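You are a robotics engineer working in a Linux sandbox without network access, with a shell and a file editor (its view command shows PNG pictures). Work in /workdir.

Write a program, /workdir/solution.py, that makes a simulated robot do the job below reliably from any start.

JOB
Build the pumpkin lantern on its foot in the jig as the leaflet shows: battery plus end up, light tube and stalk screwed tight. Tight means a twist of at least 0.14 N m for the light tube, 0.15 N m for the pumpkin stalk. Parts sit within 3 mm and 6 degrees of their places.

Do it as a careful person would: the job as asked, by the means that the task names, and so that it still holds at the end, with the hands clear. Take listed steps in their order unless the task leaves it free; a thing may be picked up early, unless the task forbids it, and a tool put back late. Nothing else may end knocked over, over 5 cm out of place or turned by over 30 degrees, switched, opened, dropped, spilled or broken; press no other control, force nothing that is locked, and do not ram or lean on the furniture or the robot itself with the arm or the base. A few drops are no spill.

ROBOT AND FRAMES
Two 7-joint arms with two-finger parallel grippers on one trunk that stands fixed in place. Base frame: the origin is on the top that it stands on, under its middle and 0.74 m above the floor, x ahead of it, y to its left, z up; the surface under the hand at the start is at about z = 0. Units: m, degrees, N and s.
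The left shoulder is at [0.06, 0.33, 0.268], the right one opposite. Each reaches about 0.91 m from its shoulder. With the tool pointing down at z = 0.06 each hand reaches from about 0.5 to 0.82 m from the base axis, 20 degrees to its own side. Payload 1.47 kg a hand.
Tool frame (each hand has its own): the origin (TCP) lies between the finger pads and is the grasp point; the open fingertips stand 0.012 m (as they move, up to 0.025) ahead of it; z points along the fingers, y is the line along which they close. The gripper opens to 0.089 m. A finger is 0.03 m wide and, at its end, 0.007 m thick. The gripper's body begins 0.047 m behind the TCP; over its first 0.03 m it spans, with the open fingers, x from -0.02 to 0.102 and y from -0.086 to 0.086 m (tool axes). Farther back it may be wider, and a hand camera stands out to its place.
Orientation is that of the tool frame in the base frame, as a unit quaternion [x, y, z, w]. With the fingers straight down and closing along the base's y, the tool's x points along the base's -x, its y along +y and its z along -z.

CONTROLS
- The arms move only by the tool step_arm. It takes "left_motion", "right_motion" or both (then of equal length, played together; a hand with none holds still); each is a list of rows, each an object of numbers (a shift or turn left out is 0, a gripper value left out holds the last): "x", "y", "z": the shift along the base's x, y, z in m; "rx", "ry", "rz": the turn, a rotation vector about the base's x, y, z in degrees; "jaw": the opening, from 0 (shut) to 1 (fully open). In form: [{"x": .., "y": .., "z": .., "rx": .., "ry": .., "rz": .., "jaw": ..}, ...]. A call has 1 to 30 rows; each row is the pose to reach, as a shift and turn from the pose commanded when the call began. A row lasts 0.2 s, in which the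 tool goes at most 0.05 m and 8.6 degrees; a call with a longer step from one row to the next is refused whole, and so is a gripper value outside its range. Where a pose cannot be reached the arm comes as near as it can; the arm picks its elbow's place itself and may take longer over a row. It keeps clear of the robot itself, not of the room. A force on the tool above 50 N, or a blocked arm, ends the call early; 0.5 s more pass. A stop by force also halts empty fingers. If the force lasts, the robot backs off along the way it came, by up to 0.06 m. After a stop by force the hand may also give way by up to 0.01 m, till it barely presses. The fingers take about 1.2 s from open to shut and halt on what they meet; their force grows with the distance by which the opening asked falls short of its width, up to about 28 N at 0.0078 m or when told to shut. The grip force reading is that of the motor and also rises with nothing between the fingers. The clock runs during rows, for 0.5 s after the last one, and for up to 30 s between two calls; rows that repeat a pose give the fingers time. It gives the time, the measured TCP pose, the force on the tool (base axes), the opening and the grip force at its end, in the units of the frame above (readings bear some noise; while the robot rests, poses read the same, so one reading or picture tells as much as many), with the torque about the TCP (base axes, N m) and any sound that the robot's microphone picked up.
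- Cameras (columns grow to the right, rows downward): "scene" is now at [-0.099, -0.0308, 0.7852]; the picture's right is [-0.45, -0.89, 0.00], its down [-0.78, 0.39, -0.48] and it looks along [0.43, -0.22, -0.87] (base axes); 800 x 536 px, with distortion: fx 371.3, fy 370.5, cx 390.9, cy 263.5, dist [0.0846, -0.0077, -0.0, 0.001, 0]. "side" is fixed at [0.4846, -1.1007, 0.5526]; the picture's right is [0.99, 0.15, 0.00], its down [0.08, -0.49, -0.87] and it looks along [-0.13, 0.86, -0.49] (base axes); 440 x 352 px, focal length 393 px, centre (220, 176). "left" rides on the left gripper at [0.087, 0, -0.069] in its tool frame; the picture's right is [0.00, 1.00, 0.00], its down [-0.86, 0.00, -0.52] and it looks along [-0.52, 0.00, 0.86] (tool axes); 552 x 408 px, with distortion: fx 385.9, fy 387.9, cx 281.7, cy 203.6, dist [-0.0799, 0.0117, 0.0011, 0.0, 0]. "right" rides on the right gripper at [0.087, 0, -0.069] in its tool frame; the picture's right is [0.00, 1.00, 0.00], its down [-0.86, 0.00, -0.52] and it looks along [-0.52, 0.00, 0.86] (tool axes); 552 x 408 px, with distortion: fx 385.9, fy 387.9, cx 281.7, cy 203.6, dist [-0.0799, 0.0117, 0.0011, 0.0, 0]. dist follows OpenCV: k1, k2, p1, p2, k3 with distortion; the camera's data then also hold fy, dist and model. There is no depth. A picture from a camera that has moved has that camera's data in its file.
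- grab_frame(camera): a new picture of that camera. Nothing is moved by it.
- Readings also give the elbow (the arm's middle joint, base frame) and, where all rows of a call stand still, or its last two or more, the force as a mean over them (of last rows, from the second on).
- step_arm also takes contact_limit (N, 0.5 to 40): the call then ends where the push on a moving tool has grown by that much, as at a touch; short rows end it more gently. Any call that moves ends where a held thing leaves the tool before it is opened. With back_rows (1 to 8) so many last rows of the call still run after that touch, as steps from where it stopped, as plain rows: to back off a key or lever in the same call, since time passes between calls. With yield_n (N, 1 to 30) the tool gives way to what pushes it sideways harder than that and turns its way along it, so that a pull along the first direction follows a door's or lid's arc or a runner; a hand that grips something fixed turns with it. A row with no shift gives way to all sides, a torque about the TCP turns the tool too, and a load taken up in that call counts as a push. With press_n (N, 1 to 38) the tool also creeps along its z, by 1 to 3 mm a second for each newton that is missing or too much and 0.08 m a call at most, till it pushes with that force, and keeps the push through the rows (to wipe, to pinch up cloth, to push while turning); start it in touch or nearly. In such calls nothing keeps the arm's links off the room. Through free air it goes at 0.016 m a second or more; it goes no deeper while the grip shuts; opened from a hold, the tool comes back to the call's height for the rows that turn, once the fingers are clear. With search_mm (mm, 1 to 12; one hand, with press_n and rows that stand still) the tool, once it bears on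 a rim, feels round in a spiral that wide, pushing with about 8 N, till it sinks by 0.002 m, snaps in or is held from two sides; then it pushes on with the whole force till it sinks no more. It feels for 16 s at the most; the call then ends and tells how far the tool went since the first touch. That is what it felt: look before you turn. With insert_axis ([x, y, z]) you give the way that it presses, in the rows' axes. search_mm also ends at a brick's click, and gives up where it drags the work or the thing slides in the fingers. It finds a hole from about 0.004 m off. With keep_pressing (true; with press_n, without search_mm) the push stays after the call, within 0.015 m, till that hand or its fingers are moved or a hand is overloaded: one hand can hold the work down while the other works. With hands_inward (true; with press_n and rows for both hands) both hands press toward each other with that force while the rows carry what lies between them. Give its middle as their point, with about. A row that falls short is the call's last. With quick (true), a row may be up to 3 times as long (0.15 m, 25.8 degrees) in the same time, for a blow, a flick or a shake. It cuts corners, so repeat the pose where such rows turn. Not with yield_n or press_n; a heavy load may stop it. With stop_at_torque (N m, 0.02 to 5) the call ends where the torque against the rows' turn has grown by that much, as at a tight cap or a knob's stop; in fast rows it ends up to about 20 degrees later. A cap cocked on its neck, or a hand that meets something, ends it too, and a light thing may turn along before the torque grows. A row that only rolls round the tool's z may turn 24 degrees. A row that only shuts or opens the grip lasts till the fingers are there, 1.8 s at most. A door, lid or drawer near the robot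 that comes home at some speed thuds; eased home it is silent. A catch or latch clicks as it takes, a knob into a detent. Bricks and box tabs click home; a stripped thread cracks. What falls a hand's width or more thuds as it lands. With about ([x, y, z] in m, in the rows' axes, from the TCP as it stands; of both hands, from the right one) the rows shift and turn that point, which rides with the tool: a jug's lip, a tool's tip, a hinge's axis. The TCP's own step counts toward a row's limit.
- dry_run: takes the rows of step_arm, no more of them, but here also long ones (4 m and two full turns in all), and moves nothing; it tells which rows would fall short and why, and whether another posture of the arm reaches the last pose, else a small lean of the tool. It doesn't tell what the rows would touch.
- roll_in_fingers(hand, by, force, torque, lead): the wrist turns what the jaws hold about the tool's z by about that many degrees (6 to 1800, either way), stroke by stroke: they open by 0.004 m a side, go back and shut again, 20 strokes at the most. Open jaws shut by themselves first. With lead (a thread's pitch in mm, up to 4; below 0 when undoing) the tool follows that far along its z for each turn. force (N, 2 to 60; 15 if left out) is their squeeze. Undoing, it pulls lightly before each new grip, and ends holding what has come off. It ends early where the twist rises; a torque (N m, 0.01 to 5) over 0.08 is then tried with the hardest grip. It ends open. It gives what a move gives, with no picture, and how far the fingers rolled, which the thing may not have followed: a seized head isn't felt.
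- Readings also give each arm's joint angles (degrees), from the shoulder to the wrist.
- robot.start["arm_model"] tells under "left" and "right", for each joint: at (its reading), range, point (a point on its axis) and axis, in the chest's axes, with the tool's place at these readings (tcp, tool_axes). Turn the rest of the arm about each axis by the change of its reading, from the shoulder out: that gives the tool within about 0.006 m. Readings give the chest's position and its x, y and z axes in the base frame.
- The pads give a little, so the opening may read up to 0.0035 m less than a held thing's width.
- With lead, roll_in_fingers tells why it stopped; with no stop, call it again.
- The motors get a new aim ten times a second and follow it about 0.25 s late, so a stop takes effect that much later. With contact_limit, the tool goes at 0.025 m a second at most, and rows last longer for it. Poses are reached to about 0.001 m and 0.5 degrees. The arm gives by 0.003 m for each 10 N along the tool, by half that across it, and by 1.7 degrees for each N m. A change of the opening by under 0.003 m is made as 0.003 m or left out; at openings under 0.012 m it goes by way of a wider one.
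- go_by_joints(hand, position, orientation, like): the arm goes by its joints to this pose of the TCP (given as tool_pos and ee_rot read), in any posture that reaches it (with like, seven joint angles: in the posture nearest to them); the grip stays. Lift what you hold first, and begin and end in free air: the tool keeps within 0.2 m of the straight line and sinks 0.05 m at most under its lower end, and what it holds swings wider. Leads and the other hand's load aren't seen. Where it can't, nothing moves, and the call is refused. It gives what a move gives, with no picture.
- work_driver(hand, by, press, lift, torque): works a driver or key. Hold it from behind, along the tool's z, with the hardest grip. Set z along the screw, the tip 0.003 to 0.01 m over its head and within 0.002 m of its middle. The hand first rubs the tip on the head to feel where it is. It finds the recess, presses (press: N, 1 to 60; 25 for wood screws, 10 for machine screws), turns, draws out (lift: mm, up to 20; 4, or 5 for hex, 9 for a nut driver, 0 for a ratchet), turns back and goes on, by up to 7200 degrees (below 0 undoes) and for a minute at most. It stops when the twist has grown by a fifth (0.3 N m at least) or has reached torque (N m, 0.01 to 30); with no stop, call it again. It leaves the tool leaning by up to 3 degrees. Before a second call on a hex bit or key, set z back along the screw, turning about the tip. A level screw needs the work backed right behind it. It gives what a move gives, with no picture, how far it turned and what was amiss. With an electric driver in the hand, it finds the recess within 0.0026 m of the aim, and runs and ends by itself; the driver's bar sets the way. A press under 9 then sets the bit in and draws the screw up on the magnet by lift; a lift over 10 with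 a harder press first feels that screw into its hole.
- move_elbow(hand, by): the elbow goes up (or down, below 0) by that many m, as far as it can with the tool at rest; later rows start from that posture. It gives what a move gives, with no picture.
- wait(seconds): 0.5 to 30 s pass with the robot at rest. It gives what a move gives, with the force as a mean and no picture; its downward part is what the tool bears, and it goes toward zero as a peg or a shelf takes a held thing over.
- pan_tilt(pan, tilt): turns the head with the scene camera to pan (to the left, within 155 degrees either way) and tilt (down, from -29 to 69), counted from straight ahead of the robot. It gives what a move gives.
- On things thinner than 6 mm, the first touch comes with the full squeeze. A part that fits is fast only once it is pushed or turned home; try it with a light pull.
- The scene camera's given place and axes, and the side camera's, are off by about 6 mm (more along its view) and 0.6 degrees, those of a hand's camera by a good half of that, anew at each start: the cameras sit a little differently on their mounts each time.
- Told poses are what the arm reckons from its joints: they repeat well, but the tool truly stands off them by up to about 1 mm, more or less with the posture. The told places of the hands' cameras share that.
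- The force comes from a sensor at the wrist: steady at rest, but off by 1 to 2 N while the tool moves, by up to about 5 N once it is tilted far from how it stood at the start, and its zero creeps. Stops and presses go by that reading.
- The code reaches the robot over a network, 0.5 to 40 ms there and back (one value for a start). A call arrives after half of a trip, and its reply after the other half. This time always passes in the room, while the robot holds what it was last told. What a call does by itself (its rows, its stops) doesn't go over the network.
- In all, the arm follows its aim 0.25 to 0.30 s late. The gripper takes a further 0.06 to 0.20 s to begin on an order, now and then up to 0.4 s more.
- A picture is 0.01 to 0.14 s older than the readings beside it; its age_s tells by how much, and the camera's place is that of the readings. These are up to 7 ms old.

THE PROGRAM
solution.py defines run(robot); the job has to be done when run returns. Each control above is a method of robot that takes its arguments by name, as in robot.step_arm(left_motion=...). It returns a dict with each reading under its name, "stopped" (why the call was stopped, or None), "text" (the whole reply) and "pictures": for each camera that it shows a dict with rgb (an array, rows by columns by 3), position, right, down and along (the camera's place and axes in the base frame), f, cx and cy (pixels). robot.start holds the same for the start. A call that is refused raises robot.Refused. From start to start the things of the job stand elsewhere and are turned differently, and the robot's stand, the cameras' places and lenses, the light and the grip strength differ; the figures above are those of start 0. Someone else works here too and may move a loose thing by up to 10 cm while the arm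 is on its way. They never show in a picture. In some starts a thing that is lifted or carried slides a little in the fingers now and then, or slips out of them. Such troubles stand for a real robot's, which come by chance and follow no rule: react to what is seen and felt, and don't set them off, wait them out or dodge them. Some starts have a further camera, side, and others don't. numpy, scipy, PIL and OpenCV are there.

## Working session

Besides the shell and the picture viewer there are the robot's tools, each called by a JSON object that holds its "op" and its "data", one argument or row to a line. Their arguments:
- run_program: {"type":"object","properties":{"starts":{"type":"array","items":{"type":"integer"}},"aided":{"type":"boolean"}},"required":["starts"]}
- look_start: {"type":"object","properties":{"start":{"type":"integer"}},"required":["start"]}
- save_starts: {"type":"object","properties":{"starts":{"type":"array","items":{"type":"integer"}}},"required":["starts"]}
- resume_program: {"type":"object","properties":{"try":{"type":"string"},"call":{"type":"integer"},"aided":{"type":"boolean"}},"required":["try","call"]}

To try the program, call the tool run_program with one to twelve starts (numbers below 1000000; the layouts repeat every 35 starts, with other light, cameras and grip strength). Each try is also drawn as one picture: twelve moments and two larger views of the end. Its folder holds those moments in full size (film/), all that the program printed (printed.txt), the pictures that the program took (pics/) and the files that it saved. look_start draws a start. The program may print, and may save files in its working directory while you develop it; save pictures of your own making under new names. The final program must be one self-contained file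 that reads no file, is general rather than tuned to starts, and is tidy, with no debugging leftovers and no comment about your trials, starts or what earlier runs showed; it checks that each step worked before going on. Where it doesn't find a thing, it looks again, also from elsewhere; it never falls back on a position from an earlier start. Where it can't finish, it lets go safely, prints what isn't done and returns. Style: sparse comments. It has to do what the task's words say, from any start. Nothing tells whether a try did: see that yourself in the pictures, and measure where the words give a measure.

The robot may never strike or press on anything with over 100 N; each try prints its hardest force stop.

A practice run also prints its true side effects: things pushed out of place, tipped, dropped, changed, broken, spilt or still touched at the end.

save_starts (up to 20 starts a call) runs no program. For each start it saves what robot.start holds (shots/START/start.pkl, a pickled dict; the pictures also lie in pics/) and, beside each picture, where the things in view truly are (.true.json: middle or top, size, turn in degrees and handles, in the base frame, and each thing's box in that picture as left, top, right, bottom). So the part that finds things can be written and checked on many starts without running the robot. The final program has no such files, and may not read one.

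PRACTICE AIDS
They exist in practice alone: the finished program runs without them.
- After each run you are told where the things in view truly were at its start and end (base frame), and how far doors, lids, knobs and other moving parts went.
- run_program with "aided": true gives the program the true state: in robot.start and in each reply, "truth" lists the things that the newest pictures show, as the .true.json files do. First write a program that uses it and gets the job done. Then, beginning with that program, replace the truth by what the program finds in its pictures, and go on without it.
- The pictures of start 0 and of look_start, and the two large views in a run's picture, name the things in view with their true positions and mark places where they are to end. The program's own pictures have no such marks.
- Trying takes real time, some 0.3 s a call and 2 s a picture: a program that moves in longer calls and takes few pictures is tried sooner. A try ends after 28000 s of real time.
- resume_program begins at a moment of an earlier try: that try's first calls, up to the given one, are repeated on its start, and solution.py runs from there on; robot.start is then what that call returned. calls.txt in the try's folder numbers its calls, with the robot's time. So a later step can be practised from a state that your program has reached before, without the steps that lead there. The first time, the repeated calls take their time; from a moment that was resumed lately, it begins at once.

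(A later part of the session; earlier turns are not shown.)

{"op": "run_program", "data": {
  "starts": [1015,1006,106,719,1016,431,47,49],
  "aided": true
}}

```text
start 1015: the program ran to its end; ended at 1079 s after 591 calls; force stops 0; side effects: none; picture: runs/057_start1015/film.png
truly, at the start (base frame, m): battery middle [0.228, 0.014, 0.025], turned -60.0 degrees; pumpkin lobe middle [0.181, -0.192, 0.019], turned -117.0 degrees; pumpkin lobe middle [0.262, -0.363, 0.019], turned 27.0 degrees; pumpkin lobe middle [0.389, -0.054, 0.019], turned 11.0 degrees; pumpkin lobe middle [0.422, -0.305, 0.019], turned 82.0 degrees; pumpkin lobe middle [0.486, -0.251, 0.019], turned 116.0 degrees; pumpkin lobe middle [0.548, -0.093, 0.019], turned 54.0 degrees; pumpkin crown middle [0.166, 0.066, 0.012], turned 125.0 degrees; pumpkin leaf middle [0.605, -0.524, 0.004], turned -19.0 degrees; light tube middle [0.578, -0.358, 0.016], turned -61.0 degrees; pumpkin stalk middle [0.782, -0.235, 0.016], turned -160.0 degrees; lantern leaflet middle [0.628, 0.026, 0.133], turned -49.0 degrees; lantern foot middle [0.375, -0.191, 0.016], turned -45.0 degrees
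truly, at the end (base frame, m): battery middle [0.375, -0.191, 0.029], turned -85.0 degrees; pumpkin lobe middle [0.361, -0.235, 0.06], turned -107.0 degrees; pumpkin lobe middle [0.42, -0.181, 0.06], turned 13.0 degrees; pumpkin lobe middle [0.343, -0.157, 0.06], turned 133.0 degrees; pumpkin lobe middle [0.33, -0.201, 0.06], turned -167.0 degrees; pumpkin lobe middle [0.388, -0.147, 0.06], turned 74.0 degrees; pumpkin lobe middle [0.406, -0.225, 0.06], turned -47.0 degrees; pumpkin crown middle [0.375, -0.191, 0.119], turned 108.0 degrees; pumpkin leaf middle [0.389, -0.205, 0.135], turned -46.0 degrees; light tube middle [0.375, -0.191, 0.085], turned 73.0 degrees; pumpkin stalk middle [0.375, -0.191, 0.155], turned -130.0 degrees; lantern leaflet middle [0.628, 0.026, 0.133], turned -49.0 degrees
add: the lobe slipped out of the right hand
add: the lobe slipped out of the right hand
add: the lobe does not go into its place
The lantern is built.

start 1006: the program ran to its end; ended at 981 s after 514 calls; force stops 0; side effects: none; picture: runs/057_start1006/film.png
truly, at the start (base frame, m): battery middle [0.471, 0.585, 0.025], turned -33.0 degrees; pumpkin lobe middle [0.138, 0.14, 0.019], turned -3.0 degrees; pumpkin lobe middle [0.441, 0.204, 0.019], turned 180.0 degrees; pumpkin lobe middle [0.319, 0.319, 0.019], turned 93.0 degrees; pumpkin lobe middle [0.466, -0.168, 0.019], turned -94.0 degrees; pumpkin lobe middle [0.213, -0.107, 0.019], turned 145.0 degrees; pumpkin lobe middle [0.488, 0.054, 0.019], turned 34.0 degrees; pumpkin crown middle [0.479, 0.491, 0.012], turned 110.0 degrees; pumpkin leaf middle [0.146, 0.019, 0.004], turned 118.0 degrees; light tube middle [0.495, -0.05, 0.016], turned -116.0 degrees; pumpkin stalk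 middle [0.37, -0.083, 0.016], turned 162.0 degrees; lantern leaflet middle [0.619, 0.2, 0.133], turned -90.0 degrees; lantern foot middle [0.33, 0.2, 0.016], turned -90.0 degrees
truly, at the end (base frame, m): battery middle [0.33, 0.2, 0.029], turned -57.0 degrees; pumpkin lobe middle [0.331, 0.246, 0.06], turned 88.0 degrees; pumpkin lobe middle [0.329, 0.154, 0.06], turned -91.0 degrees; pumpkin lobe middle [0.371, 0.222, 0.06], turned 28.0 degrees; pumpkin lobe middle [0.289, 0.178, 0.06], turned -151.0 degrees; pumpkin lobe middle [0.29, 0.225, 0.06], turned 148.0 degrees; pumpkin lobe middle [0.369, 0.176, 0.06], turned -32.0 degrees; pumpkin crown middle [0.33, 0.201, 0.119], turned 97.0 degrees; pumpkin leaf middle [0.33, 0.18, 0.135], turned -91.0 degrees; light tube middle [0.33, 0.2, 0.085], turned 148.0 degrees; pumpkin stalk middle [0.33, 0.2, 0.155], turned 107.0 degrees; lantern foot middle [0.33, 0.2, 0.016], turned -92.0 degrees; lantern leaflet middle [0.62, 0.2, 0.133], turned -90.0 degrees
The lantern is built.

start 106: the program ran to its end; ended at 1108 s after 599 calls; force stops 0; side effects: none; picture: runs/057_start106/film.png
truly, at the start (base frame, m): battery middle [0.41, 0.295, 0.025], turned 83.0 degrees; pumpkin lobe middle [0.22, 0.332, 0.019], turned 64.0 degrees; pumpkin lobe middle [0.508, 0.486, 0.019], turned 125.0 degrees; pumpkin lobe middle [0.767, 0.247, 0.019], turned -150.0 degrees; pumpkin lobe middle [0.257, 0.223, 0.019], turned 59.0 degrees; pumpkin lobe middle [0.295, -0.004, 0.037], turned 22.0 degrees; pumpkin lobe middle [0.424, 0.078, 0.019], turned -101.0 degrees; pumpkin crown middle [0.619, 0.386, 0.012], turned -176.0 degrees; pumpkin leaf middle [0.264, 0.102, 0.004], turned 137.0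 degrees; light tube middle [0.358, 0.029, 0.016], turned -142.0 degrees; pumpkin stalk middle [0.182, -0.15, 0.016], turned -5.0 degrees; lantern foot middle [0.375, 0.191, 0.016], turned -135.0 degrees; lantern leaflet middle [0.602, -0.052, 0.133], turned -134.0 degrees
truly, at the end (base frame, m): battery middle [0.375, 0.191, 0.029], turned 76.0 degrees; pumpkin lobe middle [0.331, 0.204, 0.06], turned 163.0 degrees; pumpkin lobe middle [0.341, 0.159, 0.06], turned -137.0 degrees; pumpkin lobe middle [0.364, 0.236, 0.06], turned 103.0 degrees; pumpkin lobe middle [0.385, 0.146, 0.06], turned -77.0 degrees; pumpkin lobe middle [0.409, 0.222, 0.06], turned 43.0 degrees; pumpkin lobe middle [0.419, 0.178, 0.06], turned -17.0 degrees; pumpkin crown middle [0.375, 0.191, 0.119], turned 169.0 degrees; pumpkin leaf middle [0.36, 0.176, 0.135], turned -136.0 degrees; light tube middle [0.375, 0.191, 0.085], turned 139.0 degrees; pumpkin stalk middle [0.375, 0.191, 0.155], turned -2.0 degrees; lantern leaflet middle [0.602, -0.052, 0.133], turned -134.0 degrees
add: the lobe slipped out of the right hand
add: the lobe slipped out of the left hand
add: the lobe has slid in the right hand
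add: the crown is not where it was
The lantern is built.

start 719: the program ran to its end; ended at 3938 s after 2277 calls; force stops 0; side effects: none; picture: runs/057_start719/film.png
truly, at the start (base frame, m): battery middle [0.099, 0.128, 0.025], turned 164.0 degrees; pumpkin lobe middle [0.185, -0.031, 0.019], turned 6.0 degrees; pumpkin lobe middle [0.252, -0.297, 0.019], turned 67.0 degrees; pumpkin lobe middle [0.312, -0.089, 0.019], turned -64.0 degrees; pumpkin lobe middle [0.412, -0.511, 0.019], turned 26.0 degrees; pumpkin lobe middle [0.598, -0.354, 0.019], turned 28.0 degrees; pumpkin lobe middle [0.372, -0.058, 0.019], turned -144.0 degrees; pumpkin crown middle [0.175, 0.089, 0.012], turned 138.0 degrees; pumpkin leaf middle [0.506, -0.424, 0.004], turned 169.0 degrees; light tube middle [0.5, -0.213, 0.016], turned -53.0 degrees; pumpkin stalk middle [0.728, -0.367, 0.016], turned 178.0 degrees; lantern leaflet middle [0.558, 0.06, 0.133], turned -54.0 degrees; lantern foot middle [0.375, -0.191, 0.016], turned -45.0 degrees
truly, at the end (base frame, m): battery middle [0.375, -0.191, 0.029], turned 69.0 degrees; pumpkin lobe middle [0.33, -0.204, 0.06], turned -164.0 degrees; pumpkin lobe middle [0.363, -0.236, 0.06], turned -104.0 degrees; pumpkin lobe middle [0.386, -0.146, 0.06], turned 76.0 degrees; pumpkin lobe middle [0.341, -0.158, 0.06], turned 136.0 degrees; pumpkin lobe middle [0.419, -0.179, 0.06], turned 16.0 degrees; pumpkin lobe middle [0.408, -0.224, 0.06], turned -44.0 degrees; pumpkin crown middle [0.374, -0.191, 0.119], turned 106.0 degrees; pumpkin leaf middle [0.393, -0.198, 0.133], turned -21.0 degrees; light tube middle [0.375, -0.191, 0.085], turned 76.0 degrees; pumpkin stalk middle [0.01, -0.281, 0.016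], turned -63.0 degrees; lantern leaflet middle [0.558, 0.06, 0.133], turned -54.0 degrees
add: the crown is not where it was
add: the stalk did not screw down
add: the right hand closed to 0 mm, not 23 mm
add: the right hand closed to 0 mm, not 23 mm
add: the right hand closed to 0 mm, not 23 mm
add: no loose stalk was found
add: no loose stalk was found
add: no loose stalk was found
add: the stalk is not where it was
add: no loose stalk was found
add: no loose stalk was found
add: no loose stalk was found
look_for: the left hand cannot get a close look
add: no loose stalk was found
add: no loose stalk was found
add: no loose stalk was found
look_for: the left hand cannot get a close look
add: no loose stalk was found
add: no loose stalk was found
add: no loose stalk was found
add: the left hand cannot get a close look
add: no loose stalk was found
add: no loose stalk was found
Not done: the stalk is not on; the leaf is not set straight

start 1016: the program ran to its end; ended at 1080 s after 542 calls; force stops 0; side effects: none; picture: runs/057_start1016/film.png
truly, at the start (base frame, m): battery middle [0.41, 0.295, 0.025], turned 83.0 degrees; pumpkin lobe middle [0.22, 0.332, 0.019], turned 64.0 degrees; pumpkin lobe middle [0.508, 0.486, 0.019], turned 125.0 degrees; pumpkin lobe middle [0.767, 0.247, 0.019], turned -150.0 degrees; pumpkin lobe middle [0.257, 0.223, 0.019], turned 59.0 degrees; pumpkin lobe middle [0.295, -0.004, 0.037], turned 22.0 degrees; pumpkin lobe middle [0.424, 0.078, 0.019], turned -101.0 degrees; pumpkin crown middle [0.619, 0.386, 0.012], turned -176.0 degrees; pumpkin leaf middle [0.264, 0.102, 0.004], turned 137.0 degrees; light tube middle [0.358, 0.029, 0.016], turned -142.0 degrees; pumpkin stalk middle [0.182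, -0.15, 0.016], turned -5.0 degrees; lantern leaflet middle [0.602, -0.052, 0.133], turned -134.0 degrees; lantern foot middle [0.375, 0.191, 0.016], turned -135.0 degrees
truly, at the end (base frame, m): battery middle [0.375, 0.191, 0.029], turned 65.0 degrees; pumpkin lobe middle [0.385, 0.146, 0.06], turned -77.0 degrees; pumpkin lobe middle [0.341, 0.159, 0.06], turned -137.0 degrees; pumpkin lobe middle [0.331, 0.204, 0.06], turned 163.0 degrees; pumpkin lobe middle [0.364, 0.236, 0.06], turned 104.0 degrees; pumpkin lobe middle [0.408, 0.222, 0.06], turned 44.0 degrees; pumpkin lobe middle [0.419, 0.178, 0.06], turned -16.0 degrees; pumpkin crown middle [0.375, 0.19, 0.119], turned 173.0 degrees; pumpkin leaf middle [0.36, 0.177, 0.135], turned -136.0 degrees; light tube middle [0.375, 0.191, 0.085], turned 83.0 degrees; pumpkin stalk middle [0.375, 0.191, 0.155], turned -39.0 degrees; lantern leaflet middle [0.602, -0.052, 0.133], turned -134.0 degrees
add: the light tube slipped out of the right hand
add: the leaf slipped out of the left hand
The lantern is built.

start 431: the program ran to its end; ended at 1020 s after 543 calls; force stops 0; side effects: none; picture: runs/057_start431/film.png
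truly, at the start (base frame, m): battery middle [0.156, 0.172, 0.025], turned -55.0 degrees; pumpkin lobe middle [0.15, -0.134, 0.019], turned -4.0 degrees; pumpkin lobe middle [0.249, 0.381, 0.019], turned 154.0 degrees; pumpkin lobe middle [0.227, 0.31, 0.019], turned -37.0 degrees; pumpkin lobe middle [0.33, -0.443, 0.019], turned 132.0 degrees; pumpkin lobe middle [0.201, 0.074, 0.019], turned 147.0 degrees; pumpkin lobe middle [0.161, -0.019, 0.019], turned -158.0 degrees; pumpkin crown middle [0.417, 0.271, 0.012], turned 93.0 degrees; pumpkin leaf middle [0.513, -0.29, 0.004], turned -137.0 degrees; light tube middle [0.388, -0.073, 0.016], turned -75.0 degrees; pumpkin stalk middle [0.054, -0.22, 0.016], turned -134.0 degrees; lantern leaflet middle [0.604, 0.014, 0.133], turned -87.0 degrees; lantern foot middle [0.28, -0.05, 0.016], turned -90.0 degrees
truly, at the end (base frame, m): battery middle [0.28, -0.05, 0.029], turned -45.0 degrees; pumpkin lobe middle [0.281, -0.004, 0.06], turned 88.0 degrees; pumpkin lobe middle [0.239, -0.072, 0.06], turned -152.0 degrees; pumpkin lobe middle [0.279, -0.096, 0.06], turned -92.0 degrees; pumpkin lobe middle [0.241, -0.025, 0.06], turned 148.0 degrees; pumpkin lobe middle [0.321, -0.028, 0.06], turned 28.0 degrees; pumpkin lobe middle [0.319, -0.074, 0.06], turned -32.0 degrees; pumpkin crown middle [0.28, -0.05, 0.119], turned 15.0 degrees; pumpkin leaf middle [0.28, -0.07, 0.135], turned -92.0 degrees; light tube middle [0.28, -0.05, 0.085], turned 28.0 degrees; pumpkin stalk middle [0.28, -0.05, 0.155], turned 127.0 degrees
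The lantern is built.

start 47: the program ran to its end; ended at 1035 s after 529 calls; force stops 0; side effects: none; picture: runs/057_start47/film.png
truly, at the start (base frame, m): battery middle [0.4, 0.102, 0.025], turned -170.0 degrees; pumpkin lobe middle [0.232, 0.341, 0.019], turned -72.0 degrees; pumpkin lobe middle [0.483, 0.217, 0.019], turned 134.0 degrees; pumpkin lobe middle [0.625, 0.223, 0.019], turned 179.0 degrees; pumpkin lobe middle [0.27, 0.11, 0.019], turned 141.0 degrees; pumpkin lobe middle [0.119, 0.106, 0.019], turned 161.0 degrees; pumpkin lobe middle [0.39, -0.041, 0.019], turned 123.0 degrees; pumpkin crown middle [0.62, 0.462, 0.012], turned 138.0 degrees; pumpkin leaf middle [0.282, -0.123, 0.004], turned 92.0 degrees; light tube middle [0.202, 0.047, 0.067], turned -56.0 degrees; pumpkin stalk middle [0.09, -0.037, 0.016], turned -116.0 degrees; lantern foot middle [0.375, 0.191, 0.016], turned -135.0 degrees; lantern leaflet middle [0.649, 0.024, 0.133], turned -138.0 degrees
truly, at the end (base frame, m): battery middle [0.375, 0.191, 0.029], turned -154.0 degrees; pumpkin lobe middle [0.364, 0.236, 0.06], turned 104.0 degrees; pumpkin lobe middle [0.419, 0.178, 0.06], turned -17.0 degrees; pumpkin lobe middle [0.341, 0.16, 0.06], turned -137.0 degrees; pumpkin lobe middle [0.385, 0.146, 0.06], turned -77.0 degrees; pumpkin lobe middle [0.331, 0.204, 0.06], turned 163.0 degrees; pumpkin lobe middle [0.409, 0.222, 0.06], turned 43.0 degrees; pumpkin crown middle [0.375, 0.191, 0.119], turned 63.0 degrees; pumpkin leaf middle [0.36, 0.176, 0.135], turned -136.0 degrees; light tube middle [0.375, 0.191, 0.085], turned 10.0 degrees; pumpkin stalk middle [0.375, 0.191, 0.155], turned -154.0 degrees
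The lantern is built.

start 49: the program ran to its end; ended at 974 s after 523 calls; force stops 0; side effects: none; picture: runs/057_start49/film.png
truly, at the start (base frame, m): battery middle [0.038, -0.162, 0.025], turned -162.0 degrees; pumpkin lobe middle [0.287, 0.132, 0.019], turned -21.0 degrees; pumpkin lobe middle [0.248, 0.037, 0.019], turned 175.0 degrees; pumpkin lobe middle [0.178, -0.174, 0.019], turned 167.0 degrees; pumpkin lobe middle [0.272, -0.283, 0.019], turned -60.0 degrees; pumpkin lobe middle [0.253, -0.145, 0.019], turned -27.0 degrees; pumpkin lobe middle [0.479, -0.093, 0.019], turned -86.0 degrees; pumpkin crown middle [0.112, 0.117, 0.012], turned 167.0 degrees; pumpkin leaf middle [0.62, -0.356, 0.004], turned 47.0 degrees; light tube middle [0.5, -0.237, 0.016], turned -20.0 degrees; pumpkin stalk middle [0.695, -0.265, 0.016], turned 1.0 degrees; lantern leaflet middle [0.609, 0.03, 0.133], turned -48.0 degrees; lantern foot middle [0.375, -0.191, 0.016], turned -45.0 degrees
truly, at the end (base frame, m): battery middle [0.375, -0.191, 0.029], turned 147.0 degrees; pumpkin lobe middle [0.33, -0.201, 0.06], turned -167.0 degrees; pumpkin lobe middle [0.343, -0.157, 0.06], turned 133.0 degrees; pumpkin lobe middle [0.361, -0.235, 0.06], turned -107.0 degrees; pumpkin lobe middle [0.406, -0.224, 0.06], turned -47.0 degrees; pumpkin lobe middle [0.388, -0.147, 0.06], turned 73.0 degrees; pumpkin lobe middle [0.42, -0.18, 0.06], turned 13.0 degrees; pumpkin crown middle [0.374, -0.19, 0.119], turned 79.0 degrees; pumpkin leaf middle [0.39, -0.205, 0.135], turned -46.0 degrees; light tube middle [0.375, -0.191, 0.085], turned 72.0 degrees; pumpkin stalk middle [0.375, -0.191, 0.155], turned -80.0 degrees
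The lantern is built.
```

```bash
cd /workdir; cut -c1-220 runs/057_start719/log.txt | grep -v "forces\|] grip" | awk '/leaf/{f=1} f' | head -150
```

```text
[136] yaws [(' leaf', 169.0), (' tube', -53.0), (' foot', -45.0)] -44.8
[136] review [('battery', 0.73)]
[136] === add ['light tube'] 10
[149] pick light tube right q0.64 d1.5 a0.6 tilt0 w0.032 False [ 0.51 -0.2   0.02] [ 8.62 15.  ] | err [-0.82  0.3   0.21] tilt 90/90
[164] held light tube right ['l', 'r'] q0.83 s0.94 [-0.96  0.34  1.38] [-0.41  0.23 -1.07] | err [-0.36  0.46 -0.42] tilt 45/44
[182] held light tube left ['l', 'r'] q0.82 s0.86 [-2.43 -1.71  1.44] [-0.12  0.43  0.11] | err [-0.3   2.55 -0.87] tilt 0/0
[187] down left [ 0.42 -0.02  5.56] F [-0.2  0.9  0.4] M [-0.06  0.01 -0.02] 0.032 True []
[187] recentre (np.float64(0.0037612935275096225), np.float64(0.697104827643788))
[263] stopped roll_in_fingers the twist at the wrist rose to the torque asked for
[263] roll left [  0.75  -1.33 116.2 ] F [ 0.1  0.2 -0.4] M [-0.02  0.03 -0.01] 0.0476 True ['fingers rolled: 1071.0', 'strokes: 8']
[270] tighten 0.01 0 {'crown': 138.0, ' leaf': 169.0, ' tube': 77.0, 'stalk': 178.0, ' foot': -43.0}
[271] tighten 0.02 0 
[272] tighten 0.02 0 
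[273] tighten 0.01 0 
[274] tighten 0.02 0 
[275] tighten 0.02 0 {'crown': 138.0, ' leaf': 169.0, ' tube': 74.0, 'stalk': 178.0, ' foot': -46.0}
[277] tighten 0.03 0 
[278] tighten 0.2 0 
[279] tighten 0.44 0 
[285] proud 0.24048885980682 True
[298] foot left 2 0.95 [-0.04  0.07  0.09] -1.9832059145882024
[314] foot right 2 0.77 [0.19 0.06 0.2 ] -1.9211046919052293
[314] === add ['lobe'] 9
[327] pick lobe left q0.77 d3.0 a0.3 tilt1 w0.012 False [ 0.37 -0.06  0.02] [15. 15.] | err [0.19 1.1  1.25] tilt 101/79
[346] held lobe left ['r', 'l'] q0.85 s0.89 [-0.53  0.24  1.45] [-0.15 -0.13 -0.4 ] | err [-0.94  0.48 -0.62] tilt 141/39
[360] held lobe right ['r'] q0.77 s0.76 [-1.03 -0.8   0.9 ] [-0.12  0.29  0.06] | err [ 0.37 -0.75 -1.75] tilt 179/0
[368] down right [  0.72  -1.32 -11.86] F [0.2 0.2 0.2] M [-0.12  0.02  0.  ] 0.012 True []
[369] down right [  1.22  -1.38 -10.86] F [ 0.5 -0.1  0.7] M [-0.08 -0.04 -0.01] 0.012 True []
[371] down right [  0.29   1.22 -11.57] F [0.  0.2 0.4] M [-0.04  0.   -0.02] 0.012 True []
[374] down right [-0.79 -1.33  1.44] F [ 0.4 -0.4  0.4] M [-0.13 -0.04  0.  ] 0.012 True []
[376] === add ['lobe'] 8
[392] pick lobe left q0.81 d2.2 a1.5 tilt11 w0.012 False [ 0.25 -0.3   0.02] [15. 15.] | err [0.31 1.01 1.29] tilt 101/79
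[410] held lobe left ['r', 'l'] q0.88 s0.90 [-0.47  0.78  1.96] [-0.06 -0.14 -0.11] | err [-0.84  0.49 -1.47] tilt 70/110
[423] held lobe right ['r'] q0.87 s0.71 [ 0.83 -1.46  0.5 ] [-0.13 -0.23 -0.09] | err [-1.22 -1.02 -2.17] tilt 0/180
[431] down right [-1.48  0.81 -1.26] F [ 0.2  1.2 -0.1] M [ 0.09 -0.1  -0.01] 0.012 True []
[434] === add ['lobe'] 7
[444] pick lobe right q0.81 d0.4 a0.3 tilt12 w0.012 False [ 0.31 -0.09  0.02] [15. 15.] | err [-1.18  0.84  1.37] tilt 102/79
[458] held lobe right ['l', 'r'] q0.81 s0.90 [-1.86 -0.24  3.38] [-0.05  0.21  0.46] | err [-0.23  0.47 -1.61] tilt 45/136
[470] held lobe left ['l'] q0.85 s0.76 [0.47 0.09 0.29] [-0.28 -0.34  0.17] | err [ 1.01  2.16 -1.5 ] tilt 0/180
[478] down left [-0.52 -0.75 -0.72] F [0.8 0.1 0.1] M [-0.19  0.09 -0.02] 0.012 True []
[481] === add ['lobe'] 6
[490] pick lobe left q0.77 d0.7 a0.3 tilt6 w0.012 False [ 0.19 -0.03  0.02] [11.44 15.  ] | err [0.57 0.49 1.29] tilt 96/97
[507] held lobe left ['r', 'l'] q0.87 s0.90 [-0.21  0.44  0.91] [-0.3  -1.17 -0.  ] | err [-0.35  0.07 -1.86] tilt 71/70
[521] held lobe right ['r'] q0.87 s0.66 [-1.18 -1.44  0.61] [ 0.15 -2.84 -0.3 ] | err [-2.05  0.99 -1.93] tilt 3/3
[529] down right [-2.05 -0.44 -1.4 ] F [0.7 0.9 0.5] M [ 0.02 -0.18  0.01] 0.012 True []
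[531] === add ['lobe'] 5
[542] pick lobe right q0.86 d1.3 a1.5 tilt2 w0.012 False [ 0.6  -0.35  0.02] [15. 15.] | err [-1.15  1.38  1.2 ] tilt 100/79
[559] held lobe right ['l', 'r'] q0.88 s0.89 [ 0.34 -0.85  3.14] [ 0.01 -0.19  0.56] | err [ 0.07  1.74 -2.04] tilt 166/14
[574] held lobe left ['l'] q0.81 s0.76 [-0.06  0.44 -0.23] [-0.2   0.33 -0.12] | err [ 1.9   1.   -0.46] tilt 180/1
[582] down left [0.88 0.57 0.25] F [1.2 0.  0.3] M [-0.17  0.07 -0.01] 0.012 True []
[584] === add ['lobe'] 4
[595] pick lobe right q0.71 d1.6 a0.9 tilt1 w0.012 False [ 0.41 -0.51  0.02] [15. 15.] | err [-2.01  0.84  1.49] tilt 102/79
[612] held lobe right ['l', 'r'] q0.90 s0.88 [ 0.2  -0.99  1.59] [ 0.26 -2.02  0.47] | err [-0.51  2.13 -2.11] tilt 164/16
[627] held lobe left ['l'] q0.90 s0.75 [ 0.38 -0.75 -0.04] [-0.32 -0.26  0.15] | err [-0.23  1.99 -1.1 ] tilt 180/0
[636] down left [-1.59 -0.48  0.48] F [1.1 0.6 0.1] M [-0.13  0.08 -0.01] 0.012 True []
[643] yaws [(' leaf', 169.0), (' tube', 75.0), (' foot', -46.0)] -47.0
[643] review [('lobe', 0.92), ('battery', 1.0), ('lobe', 0.92), ('lobe', 0.74), ('lobe', 0.7), ('lobe', 0.81), ('lobe', 0.91)]
[643] === add ['crown'] 3
[660] TROUBLE add the crown is not where it was | pick:1796 < fetch:2122 < add:2430
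[660] === add ['crown'] 2
[669] look_for crown [0.18 0.09 0.01] 1 [(array([0.11, 0.05, 0.01]), np.float64(0.98))]
[686] pick crown right q0.69 d1.6 a0.0 tilt0 w0.026 True [0.11 0.05 0.01] [7.55 8.02] | err [-1.61  0.4   0.23] tilt 0/0
[697] held crown right ['r'] q0.68 s0.72 [-0.6  -1.87  0.08] [-0.02  1.03 -0.11] | err [-2.31  0.63 -0.66] tilt 1/0
[701] down right [-0.57  0.44 32.3 ] F [-0.4  0.7 -0.3] M [-0.05  0.01  0.  ] 0.0244 True []
[720] felt right [4.21 0.57 0.22] F [-6.  -2.9  9.7] M [-0.19  0.34 -0.07] 0.0232 False ['the right tool went since the first touch: [0.0029, 0.0032, 0.001]']
[721] down right [4.32 0.37 0.4 ] F [-2.3 -1.8  2.8] M [-0.12  0.08 -0.03] 0.0232 True []
[729] yaws [(' leaf', 169.0), (' tube', 77.0), (' foot', -44.0)] -46.7
[729] review [('lobe', 1.0), ('battery', 1.0), ('lobe', 0.9), ('lobe', 0.86), ('lobe', 1.0), ('lobe', 0.89), ('lobe', 0.95), ('crown', 0.98)]
[729] === add ['leaf'] 2
[740] pick leaf right q0.85 d0.3 a0.3 tilt0 w0.022 True [ 0.51 -0.42  0.  ] [ 3.7 15. ] | err [-1.06  0.57  0.01] tilt 0/0
[752] held leaf right ['r'] q0.81 s0.70 [0.32 0.   0.45] [ 0.31  1.36 -3.67] | err [ 0.75  0.66 -0.8 ] tilt 1/0
[757] down right [ 0.27  0.38 -1.02] F [0.2 0.8 1. ] M [-0.08 -0.03 -0.01] 0.0212 True []
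[763] leaf q0.78 s1.00 yaw 24.6 [-1.6   1.41 -2.1 ] {'crown': 107.0, ' leaf': -23.0, ' tube': 77.0, 'stalk': 178.0, ' foot': -44.0} -46.7
[767] yaws [(' leaf', -23.0), (' tube', 77.0), (' foot', -44.0)] -46.7
[767] review [('lobe', 1.0), ('battery', 1.0), ('lobe', 1.0), ('lobe', 0.88), ('lobe', 0.88), ('lobe', 0.96), ('crown', 0.98), ('lobe', 1.0), ('leaf', 0.89)]
[767] === add ['stalk'] 1
[776] pick stalk right q0.86 d0.2 a0.1 tilt0 w0.023 True [ 0.73 -0.37  0.01] [13.76 15.  ] | err [-0.94  1.14  0.01] tilt 0/0
[787] held stalk right ['r'] q0.63 s0.88 [ 0.2  -0.9   0.05] [ 0.18 -0.46  1.92] | err [ 0.42  0.69 -0.34] tilt 0/0
[796] held stalk right ['r', 'l'] q0.78 s0.55 [ 0.1  -0.99 -0.01] [ 0.12 -0.19  1.7 ] | err [-0.38  1.61 -0.48] tilt 0/0
[799] down right [ 0.02 -0.5   9.55] F [ 0.1  0.2 -3.4] M [-0.02 -0.03 -0.02] 0.0228 True []
[819] stopped roll_in_fingers the grip shut on nothing
[819] roll right [  2.01  -1.12 187.93] F [ 0.1  0.2 -0.2] M [-0.04  0.02 -0.01] 0.0 True ['heard: thud', 'fingers rolled: 130.0', 'strokes: 2']
[823] proud -4.628468340728359 False
[824] TROUBLE add the stalk did not screw down | screw:2304 < add:2436
[825] === add ['stalk'] 0
[851] pick stalk right q0.85 d49.4 a180.0 tilt140 w0.023 False [-0.02 -0.26  0.02] [-176.09 -187.58] | err [-0.9   0.24  0.  ] tilt 180/180
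[858] pick stalk right q0.85 d1.1 a0.0 tilt45 w0.023 False [-0.02 -0.26  0.02] [10.94 15.  ] | err [-1.64  1.01  0.  ] tilt 180/180
[863] stopped step_arm stopped in row 1 (right hand): the held thing left the tool; the commanded pose is now the measured one
[864] TROUBLE add the right hand closed to 0 mm, not 23 mm | grip:1779 < pick:1827 < fetch:2122 < add:2430
[866] === add ['stalk'] 0
[868] look_for stalk [-0.02 -0.26  0.01] 1 [(array([-0.01, -0.26,  0.02]), np.float64(0.89))]
[881] pick stalk right q0.80 d1.9 a0.0 tilt45 w0.023 False [-0.01 -0.26  0.02] [12.36 15.  ] | err [-0.65  3.1   1.43] tilt 180/180
[886] TROUBLE add the right hand closed to 0 mm, not 23 mm | grip:1779 < pick:1827 < fetch:2122 < add:2430
[888] === add ['stalk'] 0
[897] look_for stalk [-0.01 -0.26  0.01] 2 [(array([-0.  , -0.26,  0.02]), np.float64(0.92))]
[907] pick stalk right q0.79 d1.4 a2.0 tilt43 w0.023 False [-0.01 -0.26  0.02] [11.34 15.  ] | err [-2.47  0.29  0.1 ] tilt 178/180
[913] stopped step_arm stopped in row 1 (right hand): the held thing left the tool; the commanded pose is now the measured one
[914] TROUBLE add the right hand closed to 0 mm, not 23 mm | grip:1779 < pick:1827 < fetch:2122 < add:2430
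[916] === add ['stalk'] 0
[943] look_for stalk [-0.01 -0.26  0.01] 3 []
[993] look_for stalk [ 0.38 -0.19  0.16] 3 []
[1014] look_for stalk [0.5  0.37 0.01] 3 []
[1046] look_for stalk [ 0.66 -0.28  0.01] 3 []
[1070] look_for stalk [0.1  0.47 0.01] 3 []
[1128] look_for stalk [ 0.38 -0.19  0.16] 3 []
[1141] look_for stalk [ 0.36 -0.11  0.11] 3 []
[1159] look_for stalk [ 0.18 -0.62  0.01] 3 []
[1170] look_for stalk [ 0.12 -0.53  0.01] 3 []
[1170] TROUBLE add no loose stalk was found | find:1569 < fetch:2121 < add:2430
[1170] === add ['stalk'] 0
[1218] look_for stalk [ 0.38 -0.19  0.16] 3 []
[1274] look_for stalk [ 0.38 -0.19  0.16] 3 []
[1286] look_for stalk [ 0.36 -0.11  0.11] 3 []
[1312] look_for stalk [ 0.18 -0.62  0.01] 3 []
[1341] look_for stalk [ 0.12 -0.53  0.01] 3 []
[1341] TROUBLE add no loose stalk was found | find:1569 < fetch:2121 < add:2430
[1341] === add ['stalk'] 0
[1397] look_for stalk [ 0.38 -0.19  0.16] 3 []
[1416] look_for stalk [ 0.55 -0.31  0.01] 3 []
[1458] look_for stalk [ 0.38 -0.19  0.16] 3 []
[1472] look_for stalk [ 0.42 -0.23  0.14] 3 []
[1489] look_for stalk [ 0.02 -0.23  0.01] 3 []
[1489] TROUBLE add no loose stalk was found | find:1569 < fetch:2121 < add:2430
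[1489] === add ['stalk'] 0
[1538] look_for stalk [ 0.38 -0.19  0.16] 3 []
[1562] look_for stalk [0.5  0.37 0.01] 3 []
[1590] look_for stalk [0.06 0.46 0.01] 3 []
[1612] look_for stalk [ 0.66 -0.28  0.01] 3 [(array([ 0.44, -0.81,  0.01]), np.float64(0.79))]
[1620] TROUBLE add the stalk is not where it was | pick:1796 < fetch:2122 < add:2430
[1620] === add ['stalk'] 0
[1671] look_for stalk [ 0.38 -0.19  0.16] 3 []
[1695] look_for stalk [ 0.19 -0.49  0.01] 3 []
[1719] look_for stalk [-0.02  0.22  0.01] 3 []
[1772] look_for stalk [ 0.38 -0.19  0.16] 3 []
[1790] look_for stalk [ 0.15 -0.5   0.01] 3 []
[1802] look_for stalk [ 0.03 -0.23  0.01] 3 []
[1818] look_for stalk [ 0.31 -0.05  0.01] 3 []
[1818] TROUBLE add no loose stalk was found | find:1569 < fetch:2121 < add:2430
[1818] === add ['stalk'] 0
[1866] look_for stalk [ 0.38 -0.19  0.16] 3 []
[1878] look_for stalk [ 0.43 -0.78  0.01] 3 []
[1898] look_for stalk [0.22 0.08 0.01] 3 []
[1919] look_for stalk [0.48 0.35 0.01] 3 []
[1970] look_for stalk [ 0.38 -0.19  0.16] 3 []
[1970] TROUBLE add no loose stalk was found | find:1569 < fetch:2121 < add:2430
[1970] === add ['stalk'] 0
[2020] look_for stalk [ 0.38 -0.19  0.16] 3 []
[2038] look_for stalk [ 0.41 -0.86  0.01] 3 []
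[2068] look_for stalk [0.5  0.37 0.01] 3 []
[2090] look_for stalk [ 0.44 -0.79  0.01] 3 []
```

```bash
cd /workdir/dev; cat i_job.py
```

```text
from h_hands import *
#<<<


# ---------------------------------------------------------------- the lantern

ORDER = (BATTERY, TUBE, LOBE, CROWN, LEAF, STALK)
# The height of each part's origin over the foot's underside where it meets a rim, and where it sits.
MEETS = {BATTERY: 0.032, TUBE: 0.032, LOBE: 0.074, CROWN: 0.152, LEAF: 0.152, STALK: 0.152}
SITS = {BATTERY: 0.004, TUBE: 0.0185, LOBE: 0.06, CROWN: 0.107, LEAF: 0.1313, STALK: 0.1393}
# Pitch and length of each thread in mm, and the twist to tighten it with in N m.
THREADS = {TUBE: (2.0, 6.0, 0.21), STALK: (1.25, 7.1, 0.22)}
# The last twist in N m, how often it is to be felt, and the step in degrees by which it is reached.
FIRM = {TUBE: (0.26, 1, 0.6), STALK: (0.24, 3, 2.5)}
# The stalk takes the leaf along, so the leaf is put on this many degrees ahead and set straight at the end.
LEAF_LEAD = 27
BLADE = [Grasp([31, 0, -4], -EZ, side * EX, 32) for side in (1, -1)]


class Job(Hands):
    """Puts the parts on the foot in the leaflet's order."""

    ready, finished, unsure = False, False, None

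    def placed(self, kind):
        return [t for t in self.things if t.kind is kind and t.placed]

    def due(self):
        return [kind for kind in ORDER if len(self.placed(kind)) < kind.count]

    def places(self, hand, kind, flipped=False):
        """The poses in which the next part of this kind may sit."""
        foot = self.foot[hand] @ flat(0, 0, 0, SITS[kind])
        if kind is not LOBE:
            return [foot @ flat(0, 0, a) for a in ([LEAF_LEAD] if kind is LEAF else range(0, 360, 30))]
        slots = [foot @ flat(0, 0, a) @ frame(SLOT_RADIUS * EX, turn(EX, 180 * flipped)) for a in range(0, 360, 60)]
        return [T for T in slots if all(gap(T, t.pose)[0] > 0.015 for t in self.placed(LOBE))]

    def hover(self, hand):
        """Carries the part to free air over a place for it, and gives that place."""
        thing = self.held[hand]
        self.make_room(hand, self.foot[hand][:3, 3])
        near = self.space(hand, self.width(hand) + 0.006, None, ("foot", "wood"), margin=-0.001, floor=0.01)
        places = self.places(hand, thing.kind, thing.pose[2, 2] > 0)
        # Slots beside a loose lobe are filled last, to leave room for gripping it.
        crowding = [sum(40 * max(0.17 - np.linalg.norm((t.centre() - T[:3, 3])[:2]), 0) for t in self.loose(LOBE)) for T in places]
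        for _, i, q in self.ranked(hand, np.array(places) @ inv(thing.pose), near, crowding)[:30]:
            out = self.way_out(hand, places[i] @ inv(thing.pose), q, near, self.space(hand), [EZ])
            if out and self.travel(hand, *out):
                return places[i]
        raise Trouble(f"the {thing.kind.name} cannot be brought to its place")

    def bring(self, hand):
        """Lowers the part to just over its place, and gives that place."""
        thing = self.held[hand]
        kind, place, assumed = thing.kind, self.hover(hand), thing.pose
        self.examine(hand)
        if not serves(thing):
            raise Trouble(f"the {kind.name} has slid in the {hand} hand")
        if gap(assumed, thing.pose)[0] > 0.006:
            place = self.hover(hand)
        held = self.tool(hand) @ thing.pose
        if kind not in (LOBE, LEAF):
            place = place @ flat(0, 0, bearing(place[:3, :3].T @ held[:3, 0]))
        goal = place @ inv(thing.pose)
        self.line(hand, shifted(goal, (held[2, 3] - place[2, 3]) * EZ))
        if self.line(hand, shifted(goal, (MEETS[kind] - SITS[kind] + 0.006) * EZ), 0.005, contact_limit=5)["stopped"]:
            self.say(hand, "early", place)  # DBG
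            raise Trouble(f"the {kind.name} met something above its place")
        return place

    def insert(self, hand, place):
        """Lowers the part till it sits or meets its thread, and feels for the way where it bears on a rim."""
        kind = self.held[hand].kind
        goal = shifted(place @ inv(self.held[hand].pose), THREADS.get(kind, (0, 0))[1] / 1000 * EZ)
        rim = MEETS[kind] - SITS[kind]
        for k in range(9 if kind is LOBE else 4):
            if k > 1 and kind is LOBE and self.tool(hand)[2, 3] - goal[2, 3] > rim / 2:
                aside = 0.001 * np.sqrt(k - 1) * heading(137.5 * k)
                self.line(hand, shifted(goal, aside + (rim + 0.002) * EZ), 0.003)
            elif k % 2 and kind is not LOBE:
                self.call("step_arm", **{hand + "_motion": [{"z": 0}] * 5}, press_n=8, search_mm=3 + k, insert_axis=[0, 0, -1])
                self.say(hand, "felt", place)  # DBG
            deep = frame([*self.tool(hand)[:2, 3], goal[2, 3] - 0.008], goal[:3, :3])
            reply = self.line(hand, deep, 0.004, contact_limit=10 if kind is LOBE and k < 2 else 7)
            self.say(hand, "down", place)  # DBG
            short = self.tool(hand)[2, 3] - goal[2, 3]
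            if not reply["stopped"] and self.force(hand)[2] < 3:
                raise Trouble(f"the {kind.name} met nothing at its place")
            if short < 0.003 or kind is TUBE and k == 1 and short < rim:
                return
        raise Trouble(f"the {kind.name} does not go into its place")

    def say(self, hand, what, place=None):  # DBG
        base = self.foot[hand] if place is None else place  # DBG
        p = (inv(base) @ self.tool(hand) @ (self.held[hand].pose if self.held[hand] else np.eye(4)))[:3, 3]  # DBG
        extra = [l[:110] for l in self.state["text"].split("\n") if not l.startswith(("left", "right", "chest", "head", "t:", "stopped", "truth"))]  # DBG
        log(what, hand, p * 1000, "F", self.force(hand), "M", np.array(self.state[hand + "_moment"]), self.width(hand), bool(self.state["stopped"]), extra)  # DBG

    def roll(self, hand, kind, degrees, firmness=1.0):
        """Turns a threaded part by up to so many degrees, below 0 to undo it; gives why it stopped before."""
        pitch, _, torque = THREADS[kind]
        sense, left = int(np.sign(degrees)), abs(degrees)
        while left > 30:
            reply = self.call("roll_in_fingers", hand=hand, by=sense * min(1800, left), force=20,
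                              torque=firmness * torque, lead=sense * pitch)
            self.say(hand, "roll")  # DBG
            if reply["stopped"]:
                return reply["stopped"]
            left -= max(abs(reply["fingers rolled"]), 180)
        return ""

    def tighten(self, hand, thing):
        """Gives a part its last degrees slowly, since a fast stop springs back; tells whether it is tight."""
        def spin(degrees, rows):
            self.call("step_arm", **{hand + "_motion": [{"rz": degrees * min(k / (rows - 2), 1)} for k in range(1, rows + 1)]})
            return self.state[hand + "_moment"][2]

        firm, times, step = FIRM[thing.kind]
        self.jaw(hand, thing.grasp.width + 0.014)
        wrist = np.degrees(self.joints(hand)[6]) * self.arms[hand].spin[6] @ self.arms[hand].rest[:3, 2]
        zero, twists = spin(np.clip(wrist - 70, 0, 100), 14), []
        self.jaw(hand, 0)
        while len(twists) * step < 85 and sum(t > firm for t in twists) < times:
            twists.append(spin(-step, 3) - zero)
            log("tighten", twists[-1], 0, self.yaws(len(twists) - 1))  # DBG
        self.jaw(hand, thing.grasp.width + 0.012)
        return max(twists) > THREADS[thing.kind][2] - 0.04

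    def yaws(self, k=0):  # DBG
        if k % 5: return ""  # DBG
        truth = self.robot.grab_frame(camera="scene").get("truth") if "truth" in self.robot.start else None  # DBG
        return {t["name"][-5:]: t["yaw"] for t in truth or [] if t["name"][-4:] in ("leaf", "foot", "tube", "talk", "rown")}  # DBG

    def feel_top(self, hand, top):
        """By how much the shut fingertips find the top of the lantern higher than this point."""
        R = self.tool(hand)[:3, :3]
        goal = frame(top + finger_reach(0) * EZ, axes(-EZ, R[:, 0]))
        self.line(hand, shifted(self.tool(hand), (goal[2, 3] + 0.016 - self.tool(hand)[2, 3]) * EZ), 0.015)
        self.jaw(hand, 0)
        self.line(hand, shifted(goal, -0.005 * EZ), 0.004, contact_limit=3)
        return self.tool(hand)[2, 3] - goal[2, 3]

    def screw(self, hand, place):
        """Screws the part tight and feels that it is down; else takes it off again."""
        thing = self.held[hand]
        kind, here = thing.kind, self.tool(hand)
        pitch, length, _ = THREADS[kind]
        degrees = 360 * int(length / pitch + 3)
        start = here @ thing.pose
        coaxial = frame([*start[:2, 3], start[2, 3] + thing.grasp.pose[2, 3]], axes(-EZ, here[:3, 0]))
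        self.held[hand] = None
        if gap(here, coaxial)[0] > 0.002 or gap(here, coaxial)[1] > 2:
            log("recentre", gap(here, coaxial))  # DBG
            self.jaw(hand, thing.grasp.width + 0.008)
            self.line(hand, coaxial, 0.002)
        thing.pose, thing.placed = place, True
        self.things.append(thing)
        self.unsure = f"the {kind.name} is caught on its thread"
        tight = "rose to the torque" in self.roll(hand, kind, degrees) and self.tighten(hand, thing)
        grip = self.tool(hand)
        proud = self.feel_top(hand, apply(place, kind.shape.vertices[:, 2].max() * EZ))
        log("proud", proud * 1000, tight)  # DBG
        self.line(hand, shifted(self.tool(hand), 0.01 * EZ))
        if tight and abs(proud) < 0.0025:
            self.unsure = None
            return
        if proud > -0.004:
            self.jaw(hand, thing.grasp.width + 0.012)
            self.line(hand, grip, 0.005, contact_limit=6)
            if "come off" not in self.roll(hand, kind, -degrees - 720, 2.0):
                raise Trouble(self.unsure)
            thing.pose, thing.placed, self.held[hand] = inv(coaxial) @ start, False, thing
        self.things.remove(thing)
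        self.unsure = None
        raise Trouble(f"the {kind.name} did not screw down")

    def review(self, hand):
        """Looks at the lantern, and strikes off the parts that do not show in their places."""
        parts = [t for t in self.things if t.placed]
        top = apply(self.foot[hand], 0.6 * max(SITS[t.kind] for t in parts) * EZ)
        tree = {t: cKDTree(np.vstack([apply(u.pose, u.kind.points) for u in parts if u is not t] + [self.solids["foot"]])) for t in parts}
        out, doubtful = bearing(top - self.arms[hand].shoulder), [t for t in parts if t.kind not in THREADS]
        for azimuth in (0, 120, 240):
            pic = self.view(hand, top, [(d, out + azimuth + a, s, abs(a) / 60 + abs(s - 20) / 20 + 5 * d)
                                        for d in (0.26, 0.32) for a in range(-180, 180, 30) for s in (12, 20, 30)])
            if pic is None:
                break
            shares = {t: self.showing(pic, t, tree[t]) for t in doubtful}
            log("yaws", [(t["name"][-5:], t["yaw"]) for t in self.truth or [] if t["name"][-4:] in ("leaf", "foot", "tube")], round(bearing(self.foot[hand][:3, 0]), 1))  # DBG
            log("review", [(t.kind.name, round(float(s), 2)) for t, s in shares.items()])  # DBG
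            doubtful = [t for t in doubtful if shares[t] < 0.6]
            if not doubtful:
                return
        if pic:
            self.things = [t for t in self.things if t not in doubtful]
            raise Trouble("not in its place: " + ", ".join(t.kind.name for t in doubtful))

    @staticmethod
    def showing(pic, thing, others):
        """The share of a part's visible surface that has its colour; 1 if it is covered."""
        kind = thing.kind
        points, normals = apply(thing.pose, kind.points), kind.normals @ thing.pose[:3, :3].T
        toward, px = unit(pic.pose[:3, 3] - points), pic.project(points)
        sight = points + np.arange(0.002, 0.12, 0.003)[:, None, None] * toward
        clear = (((normals * toward).sum(1) > 0.25) & (others.query(sight, distance_upper_bound=0.005)[0].min(0) > 0.0035)
                 & pic.inside(px) & (sample(pic.hidden, px) == 0))
        right = np.concatenate([sample(soft(pic, name), px)[which & clear] for name, which in kind.colours(kind.points)])
        return right.mean() if len(right) > 8 else 1.0

    @staticmethod
    def sighted(kind, pics, place):
        """The part as the pictures show it near this place, where a leaf may point any way."""
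        if kind is LEAF:
            poses = [place @ flat(0, 0, a) for a in range(0, 360, 2)]
            blades = np.array([apply(T, kind.points[kind.points[:, 0] > 0.018]) for T in poses])
            place = poses[sum(sample(soft(pic, "lime"), pic.project(blades)).sum(1) for pic in pics).argmax()]
        return fit(kind, pics, place, place, np.array([0.002, 0.002, 0.002, 0.03, 0.03, 0.1 if kind.symmetry else 1e-4]))

    def fell_in(self, kind, spot):
        """Looks whether a part that was lost at this spot has dropped into its place, and gives the hand that saw it there."""
        hand = self.by_shoulder(spot)[0]
        top = apply(self.foot[hand], (SITS[kind] + 0.03 * (kind is BATTERY)) * EZ)
        if kind in THREADS or kind is not self.due()[0] or np.linalg.norm((spot - top)[:2]) > 0.08:
            return None
        pics = [self.inspect(hand, top, bearing(top - spot))]
        pics.append(self.inspect(hand, top, bearing(pics[0].pose[:3, 2])))
        for place in self.places(hand, kind)[:6 if kind is LOBE else 1]:
            seen = self.sighted(kind, pics, place)
            log("fell", kind.name, f"q{seen.quality:.2f} s{seen.shown:.2f}", (seen.pose - place)[:3, 3] * 1000, angle(seen.pose[:3, 2], EZ), self.versus(seen))  # DBG
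            if seen.quality > 0.55 and seen.shown > 0.25 and gap(seen.pose, place)[0] < 0.003 and angle(seen.pose[:3, 2], EZ) < 4:
                seen.placed = True
                self.things = [t for t in self.things if t.kind is not kind or np.linalg.norm(t.centre() - seen.centre()) > 0.03]
                self.things.append(seen)
                self.lost = None
                return hand
        return None

    def leaf_yaw(self, hand):
        """Looks at the leaf, and gives the degrees by which it points off the foot's x axis."""
        leaf, = self.placed(LEAF)
        place = self.foot[hand] @ flat(0, 0, 0, SITS[LEAF])
        for k in range(5):
            pic = self.view(hand, apply(leaf.pose, 0.02 * EX), [
                (d, bearing(leaf.pose[:3, 0]) + a, s, abs(abs(a) - 180) / 90 + s / 20 + 10 * d + self.rng.uniform(0, k))
                for d in (0.2, 0.25, 0.31) for a in range(-180, 180, 30) for s in (8, 18, 30)])
            if pic:
                self.screen(pic, [t for t in self.things if t.kind is not STALK])
                seen = self.sighted(LEAF, [pic], place)
                yaw = bearing(place[:3, :3].T @ seen.pose[:3, 0])
                log("leaf", f"q{seen.quality:.2f} s{seen.shown:.2f} yaw {yaw:.1f}", (seen.pose - place)[:3, 3] * 1000, self.yaws(), round(bearing(self.foot[hand][:3, 0]), 1))  # DBG
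                if seen.quality > 0.4:
                    leaf.pose = place @ flat(0, 0, yaw)
                    return yaw
        raise Trouble("the leaf is not seen on the lantern")

    def grip_blade(self, hand, leaf):
        tools = [leaf.pose @ grasp.pose for grasp in BLADE]
        self.jaw(hand, 0.046)
        near = self.space(hand, 0.046, None, self.placed(LEAF) + self.placed(STALK), margin=0.0, floor=0.01)
        for _, i, q in self.ranked(hand, tools, near)[:10]:
            out = self.way_out(hand, tools[i], q, near, self.space(hand), [EZ])
            if out and self.travel(hand, *out):
                self.close_in(hand, tools[i], 4)
                return self.grip(hand, BLADE[i])
        raise Trouble(f"the {hand} hand cannot get to the leaf")

    def turn_leaf(self, hand, wanted):
        """Turns the leaf by its blade to point so many degrees off the foot's x axis, and gives what it shows then.

        Under the stalk it is only turned clockwise, which cannot undo a thread."""
        leaf, = self.placed(LEAF)
        self.make_room(hand, leaf.centre())
        for _ in range(7):
            yaw = self.leaf_yaw(hand)
            by = float(np.clip(wrap(wanted - yaw), -45, 45))
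            if abs(by) < 2.5 or by > 0 and self.placed(STALK):
                return yaw
            self.grip_blade(hand, leaf)
            rows = int(abs(by) / 3) + 1
            self.call("step_arm", **{hand + "_motion": [{"rz": by * min((k + 1) / rows, 1)} for k in range(rows + 2)]},
                      about=(leaf.pose - self.tool(hand))[:3, 3].tolist(), contact_limit=7)
            self.say(hand, "turned")  # DBG
            self.jaw(hand, 0.046)
            leaf.pose = leaf.pose @ flat(0, 0, by)
            self.withdraw(hand, self.placed(LEAF) + self.placed(STALK), back=False)
        raise Trouble("the leaf does not turn")

    def lead_leaf(self, hand):
        if not self.attempt(self.turn_leaf, hand, LEAF_LEAD):
            self.recover()

    def finish(self):
        hand = self.by_distance(self.foot["left"][:3, 3])[self.failures % 2]
        yaw = self.turn_leaf(hand, 0.5)
        self.review(hand)
        self.finished, self.unsure = True, f"the leaf points {yaw:.0f} degrees off" if abs(yaw) > 6 else None

    def add(self, kind):
        hand = self.lost and self.fell_in(*self.lost)
        if not hand:
            hand = self.fetch(kind)
            if kind is STALK and self.failures:
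                self.lead_leaf(OTHER[hand])
            place = self.bring(hand)
            self.insert(hand, place)
            if kind in THREADS:
                self.screw(hand, place)
            else:
                thing = self.let_go(hand, 0.006)
                thing.pose, thing.placed = place, True
            self.withdraw(hand, self.placed(kind), back=False)
        if kind is LEAF:
            self.lead_leaf(hand)
        if kind is TUBE:
            self.remeasure_foot()
        elif kind not in self.due() and kind is not STALK:
            self.review(hand)

    def recover(self):
        """Brings both hands back into free air."""
        for hand in sorted(HANDS, key=lambda h: self.held[h] is not None):
            if not self.held[hand] and self.state[hand + "_gripper_force"] > 5:
                self.jaw(hand, self.width(hand) + 0.012)
            if self.held[hand]:
                self.held[hand].misses += 1
            self.withdraw(hand, back=not self.held[hand])

    def prepare(self):
        self.settle()
        self.survey(lambda: all(sum(t.quality > k.least + 0.15 for t in self.loose(k)) >= k.count for k in KINDS), (5, 22))
        self.floor, self.ready = 0.075, True

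    def build(self):
        while not self.finished and not self.unsure and self.failures < 20:
            left = sum(not t.placed for t in self.things)  # DBG
            log("=== add", [k.name for k in self.due()[:1]], left)  # DBG
            self.snapshot(None, None, True)  # DBG
            step = [self.prepare] if not self.ready else [self.add, self.due()[0]] if self.due() else [self.finish]
            if self.attempt(*step):
                self.failures = 0
            else:
                self.failures += 1
                self.attempt(self.recover)
        for hand in HANDS:
            if self.held[hand]:
                self.attempt(self.put_down, hand)
            self.attempt(self.step_aside, hand, self.foot.get(hand, frame(0.35 * EX))[:3, 3])
        undone = [self.unsure] * bool(self.unsure) + [f"the {kind.name} is not on" for kind in self.due()]
        undone += ["the leaf is not set straight"] * (not self.finished)
        print("Not done: " + "; ".join(undone) if undone else "The lantern is built.")


def run(robot):
    Job(robot).build()
```

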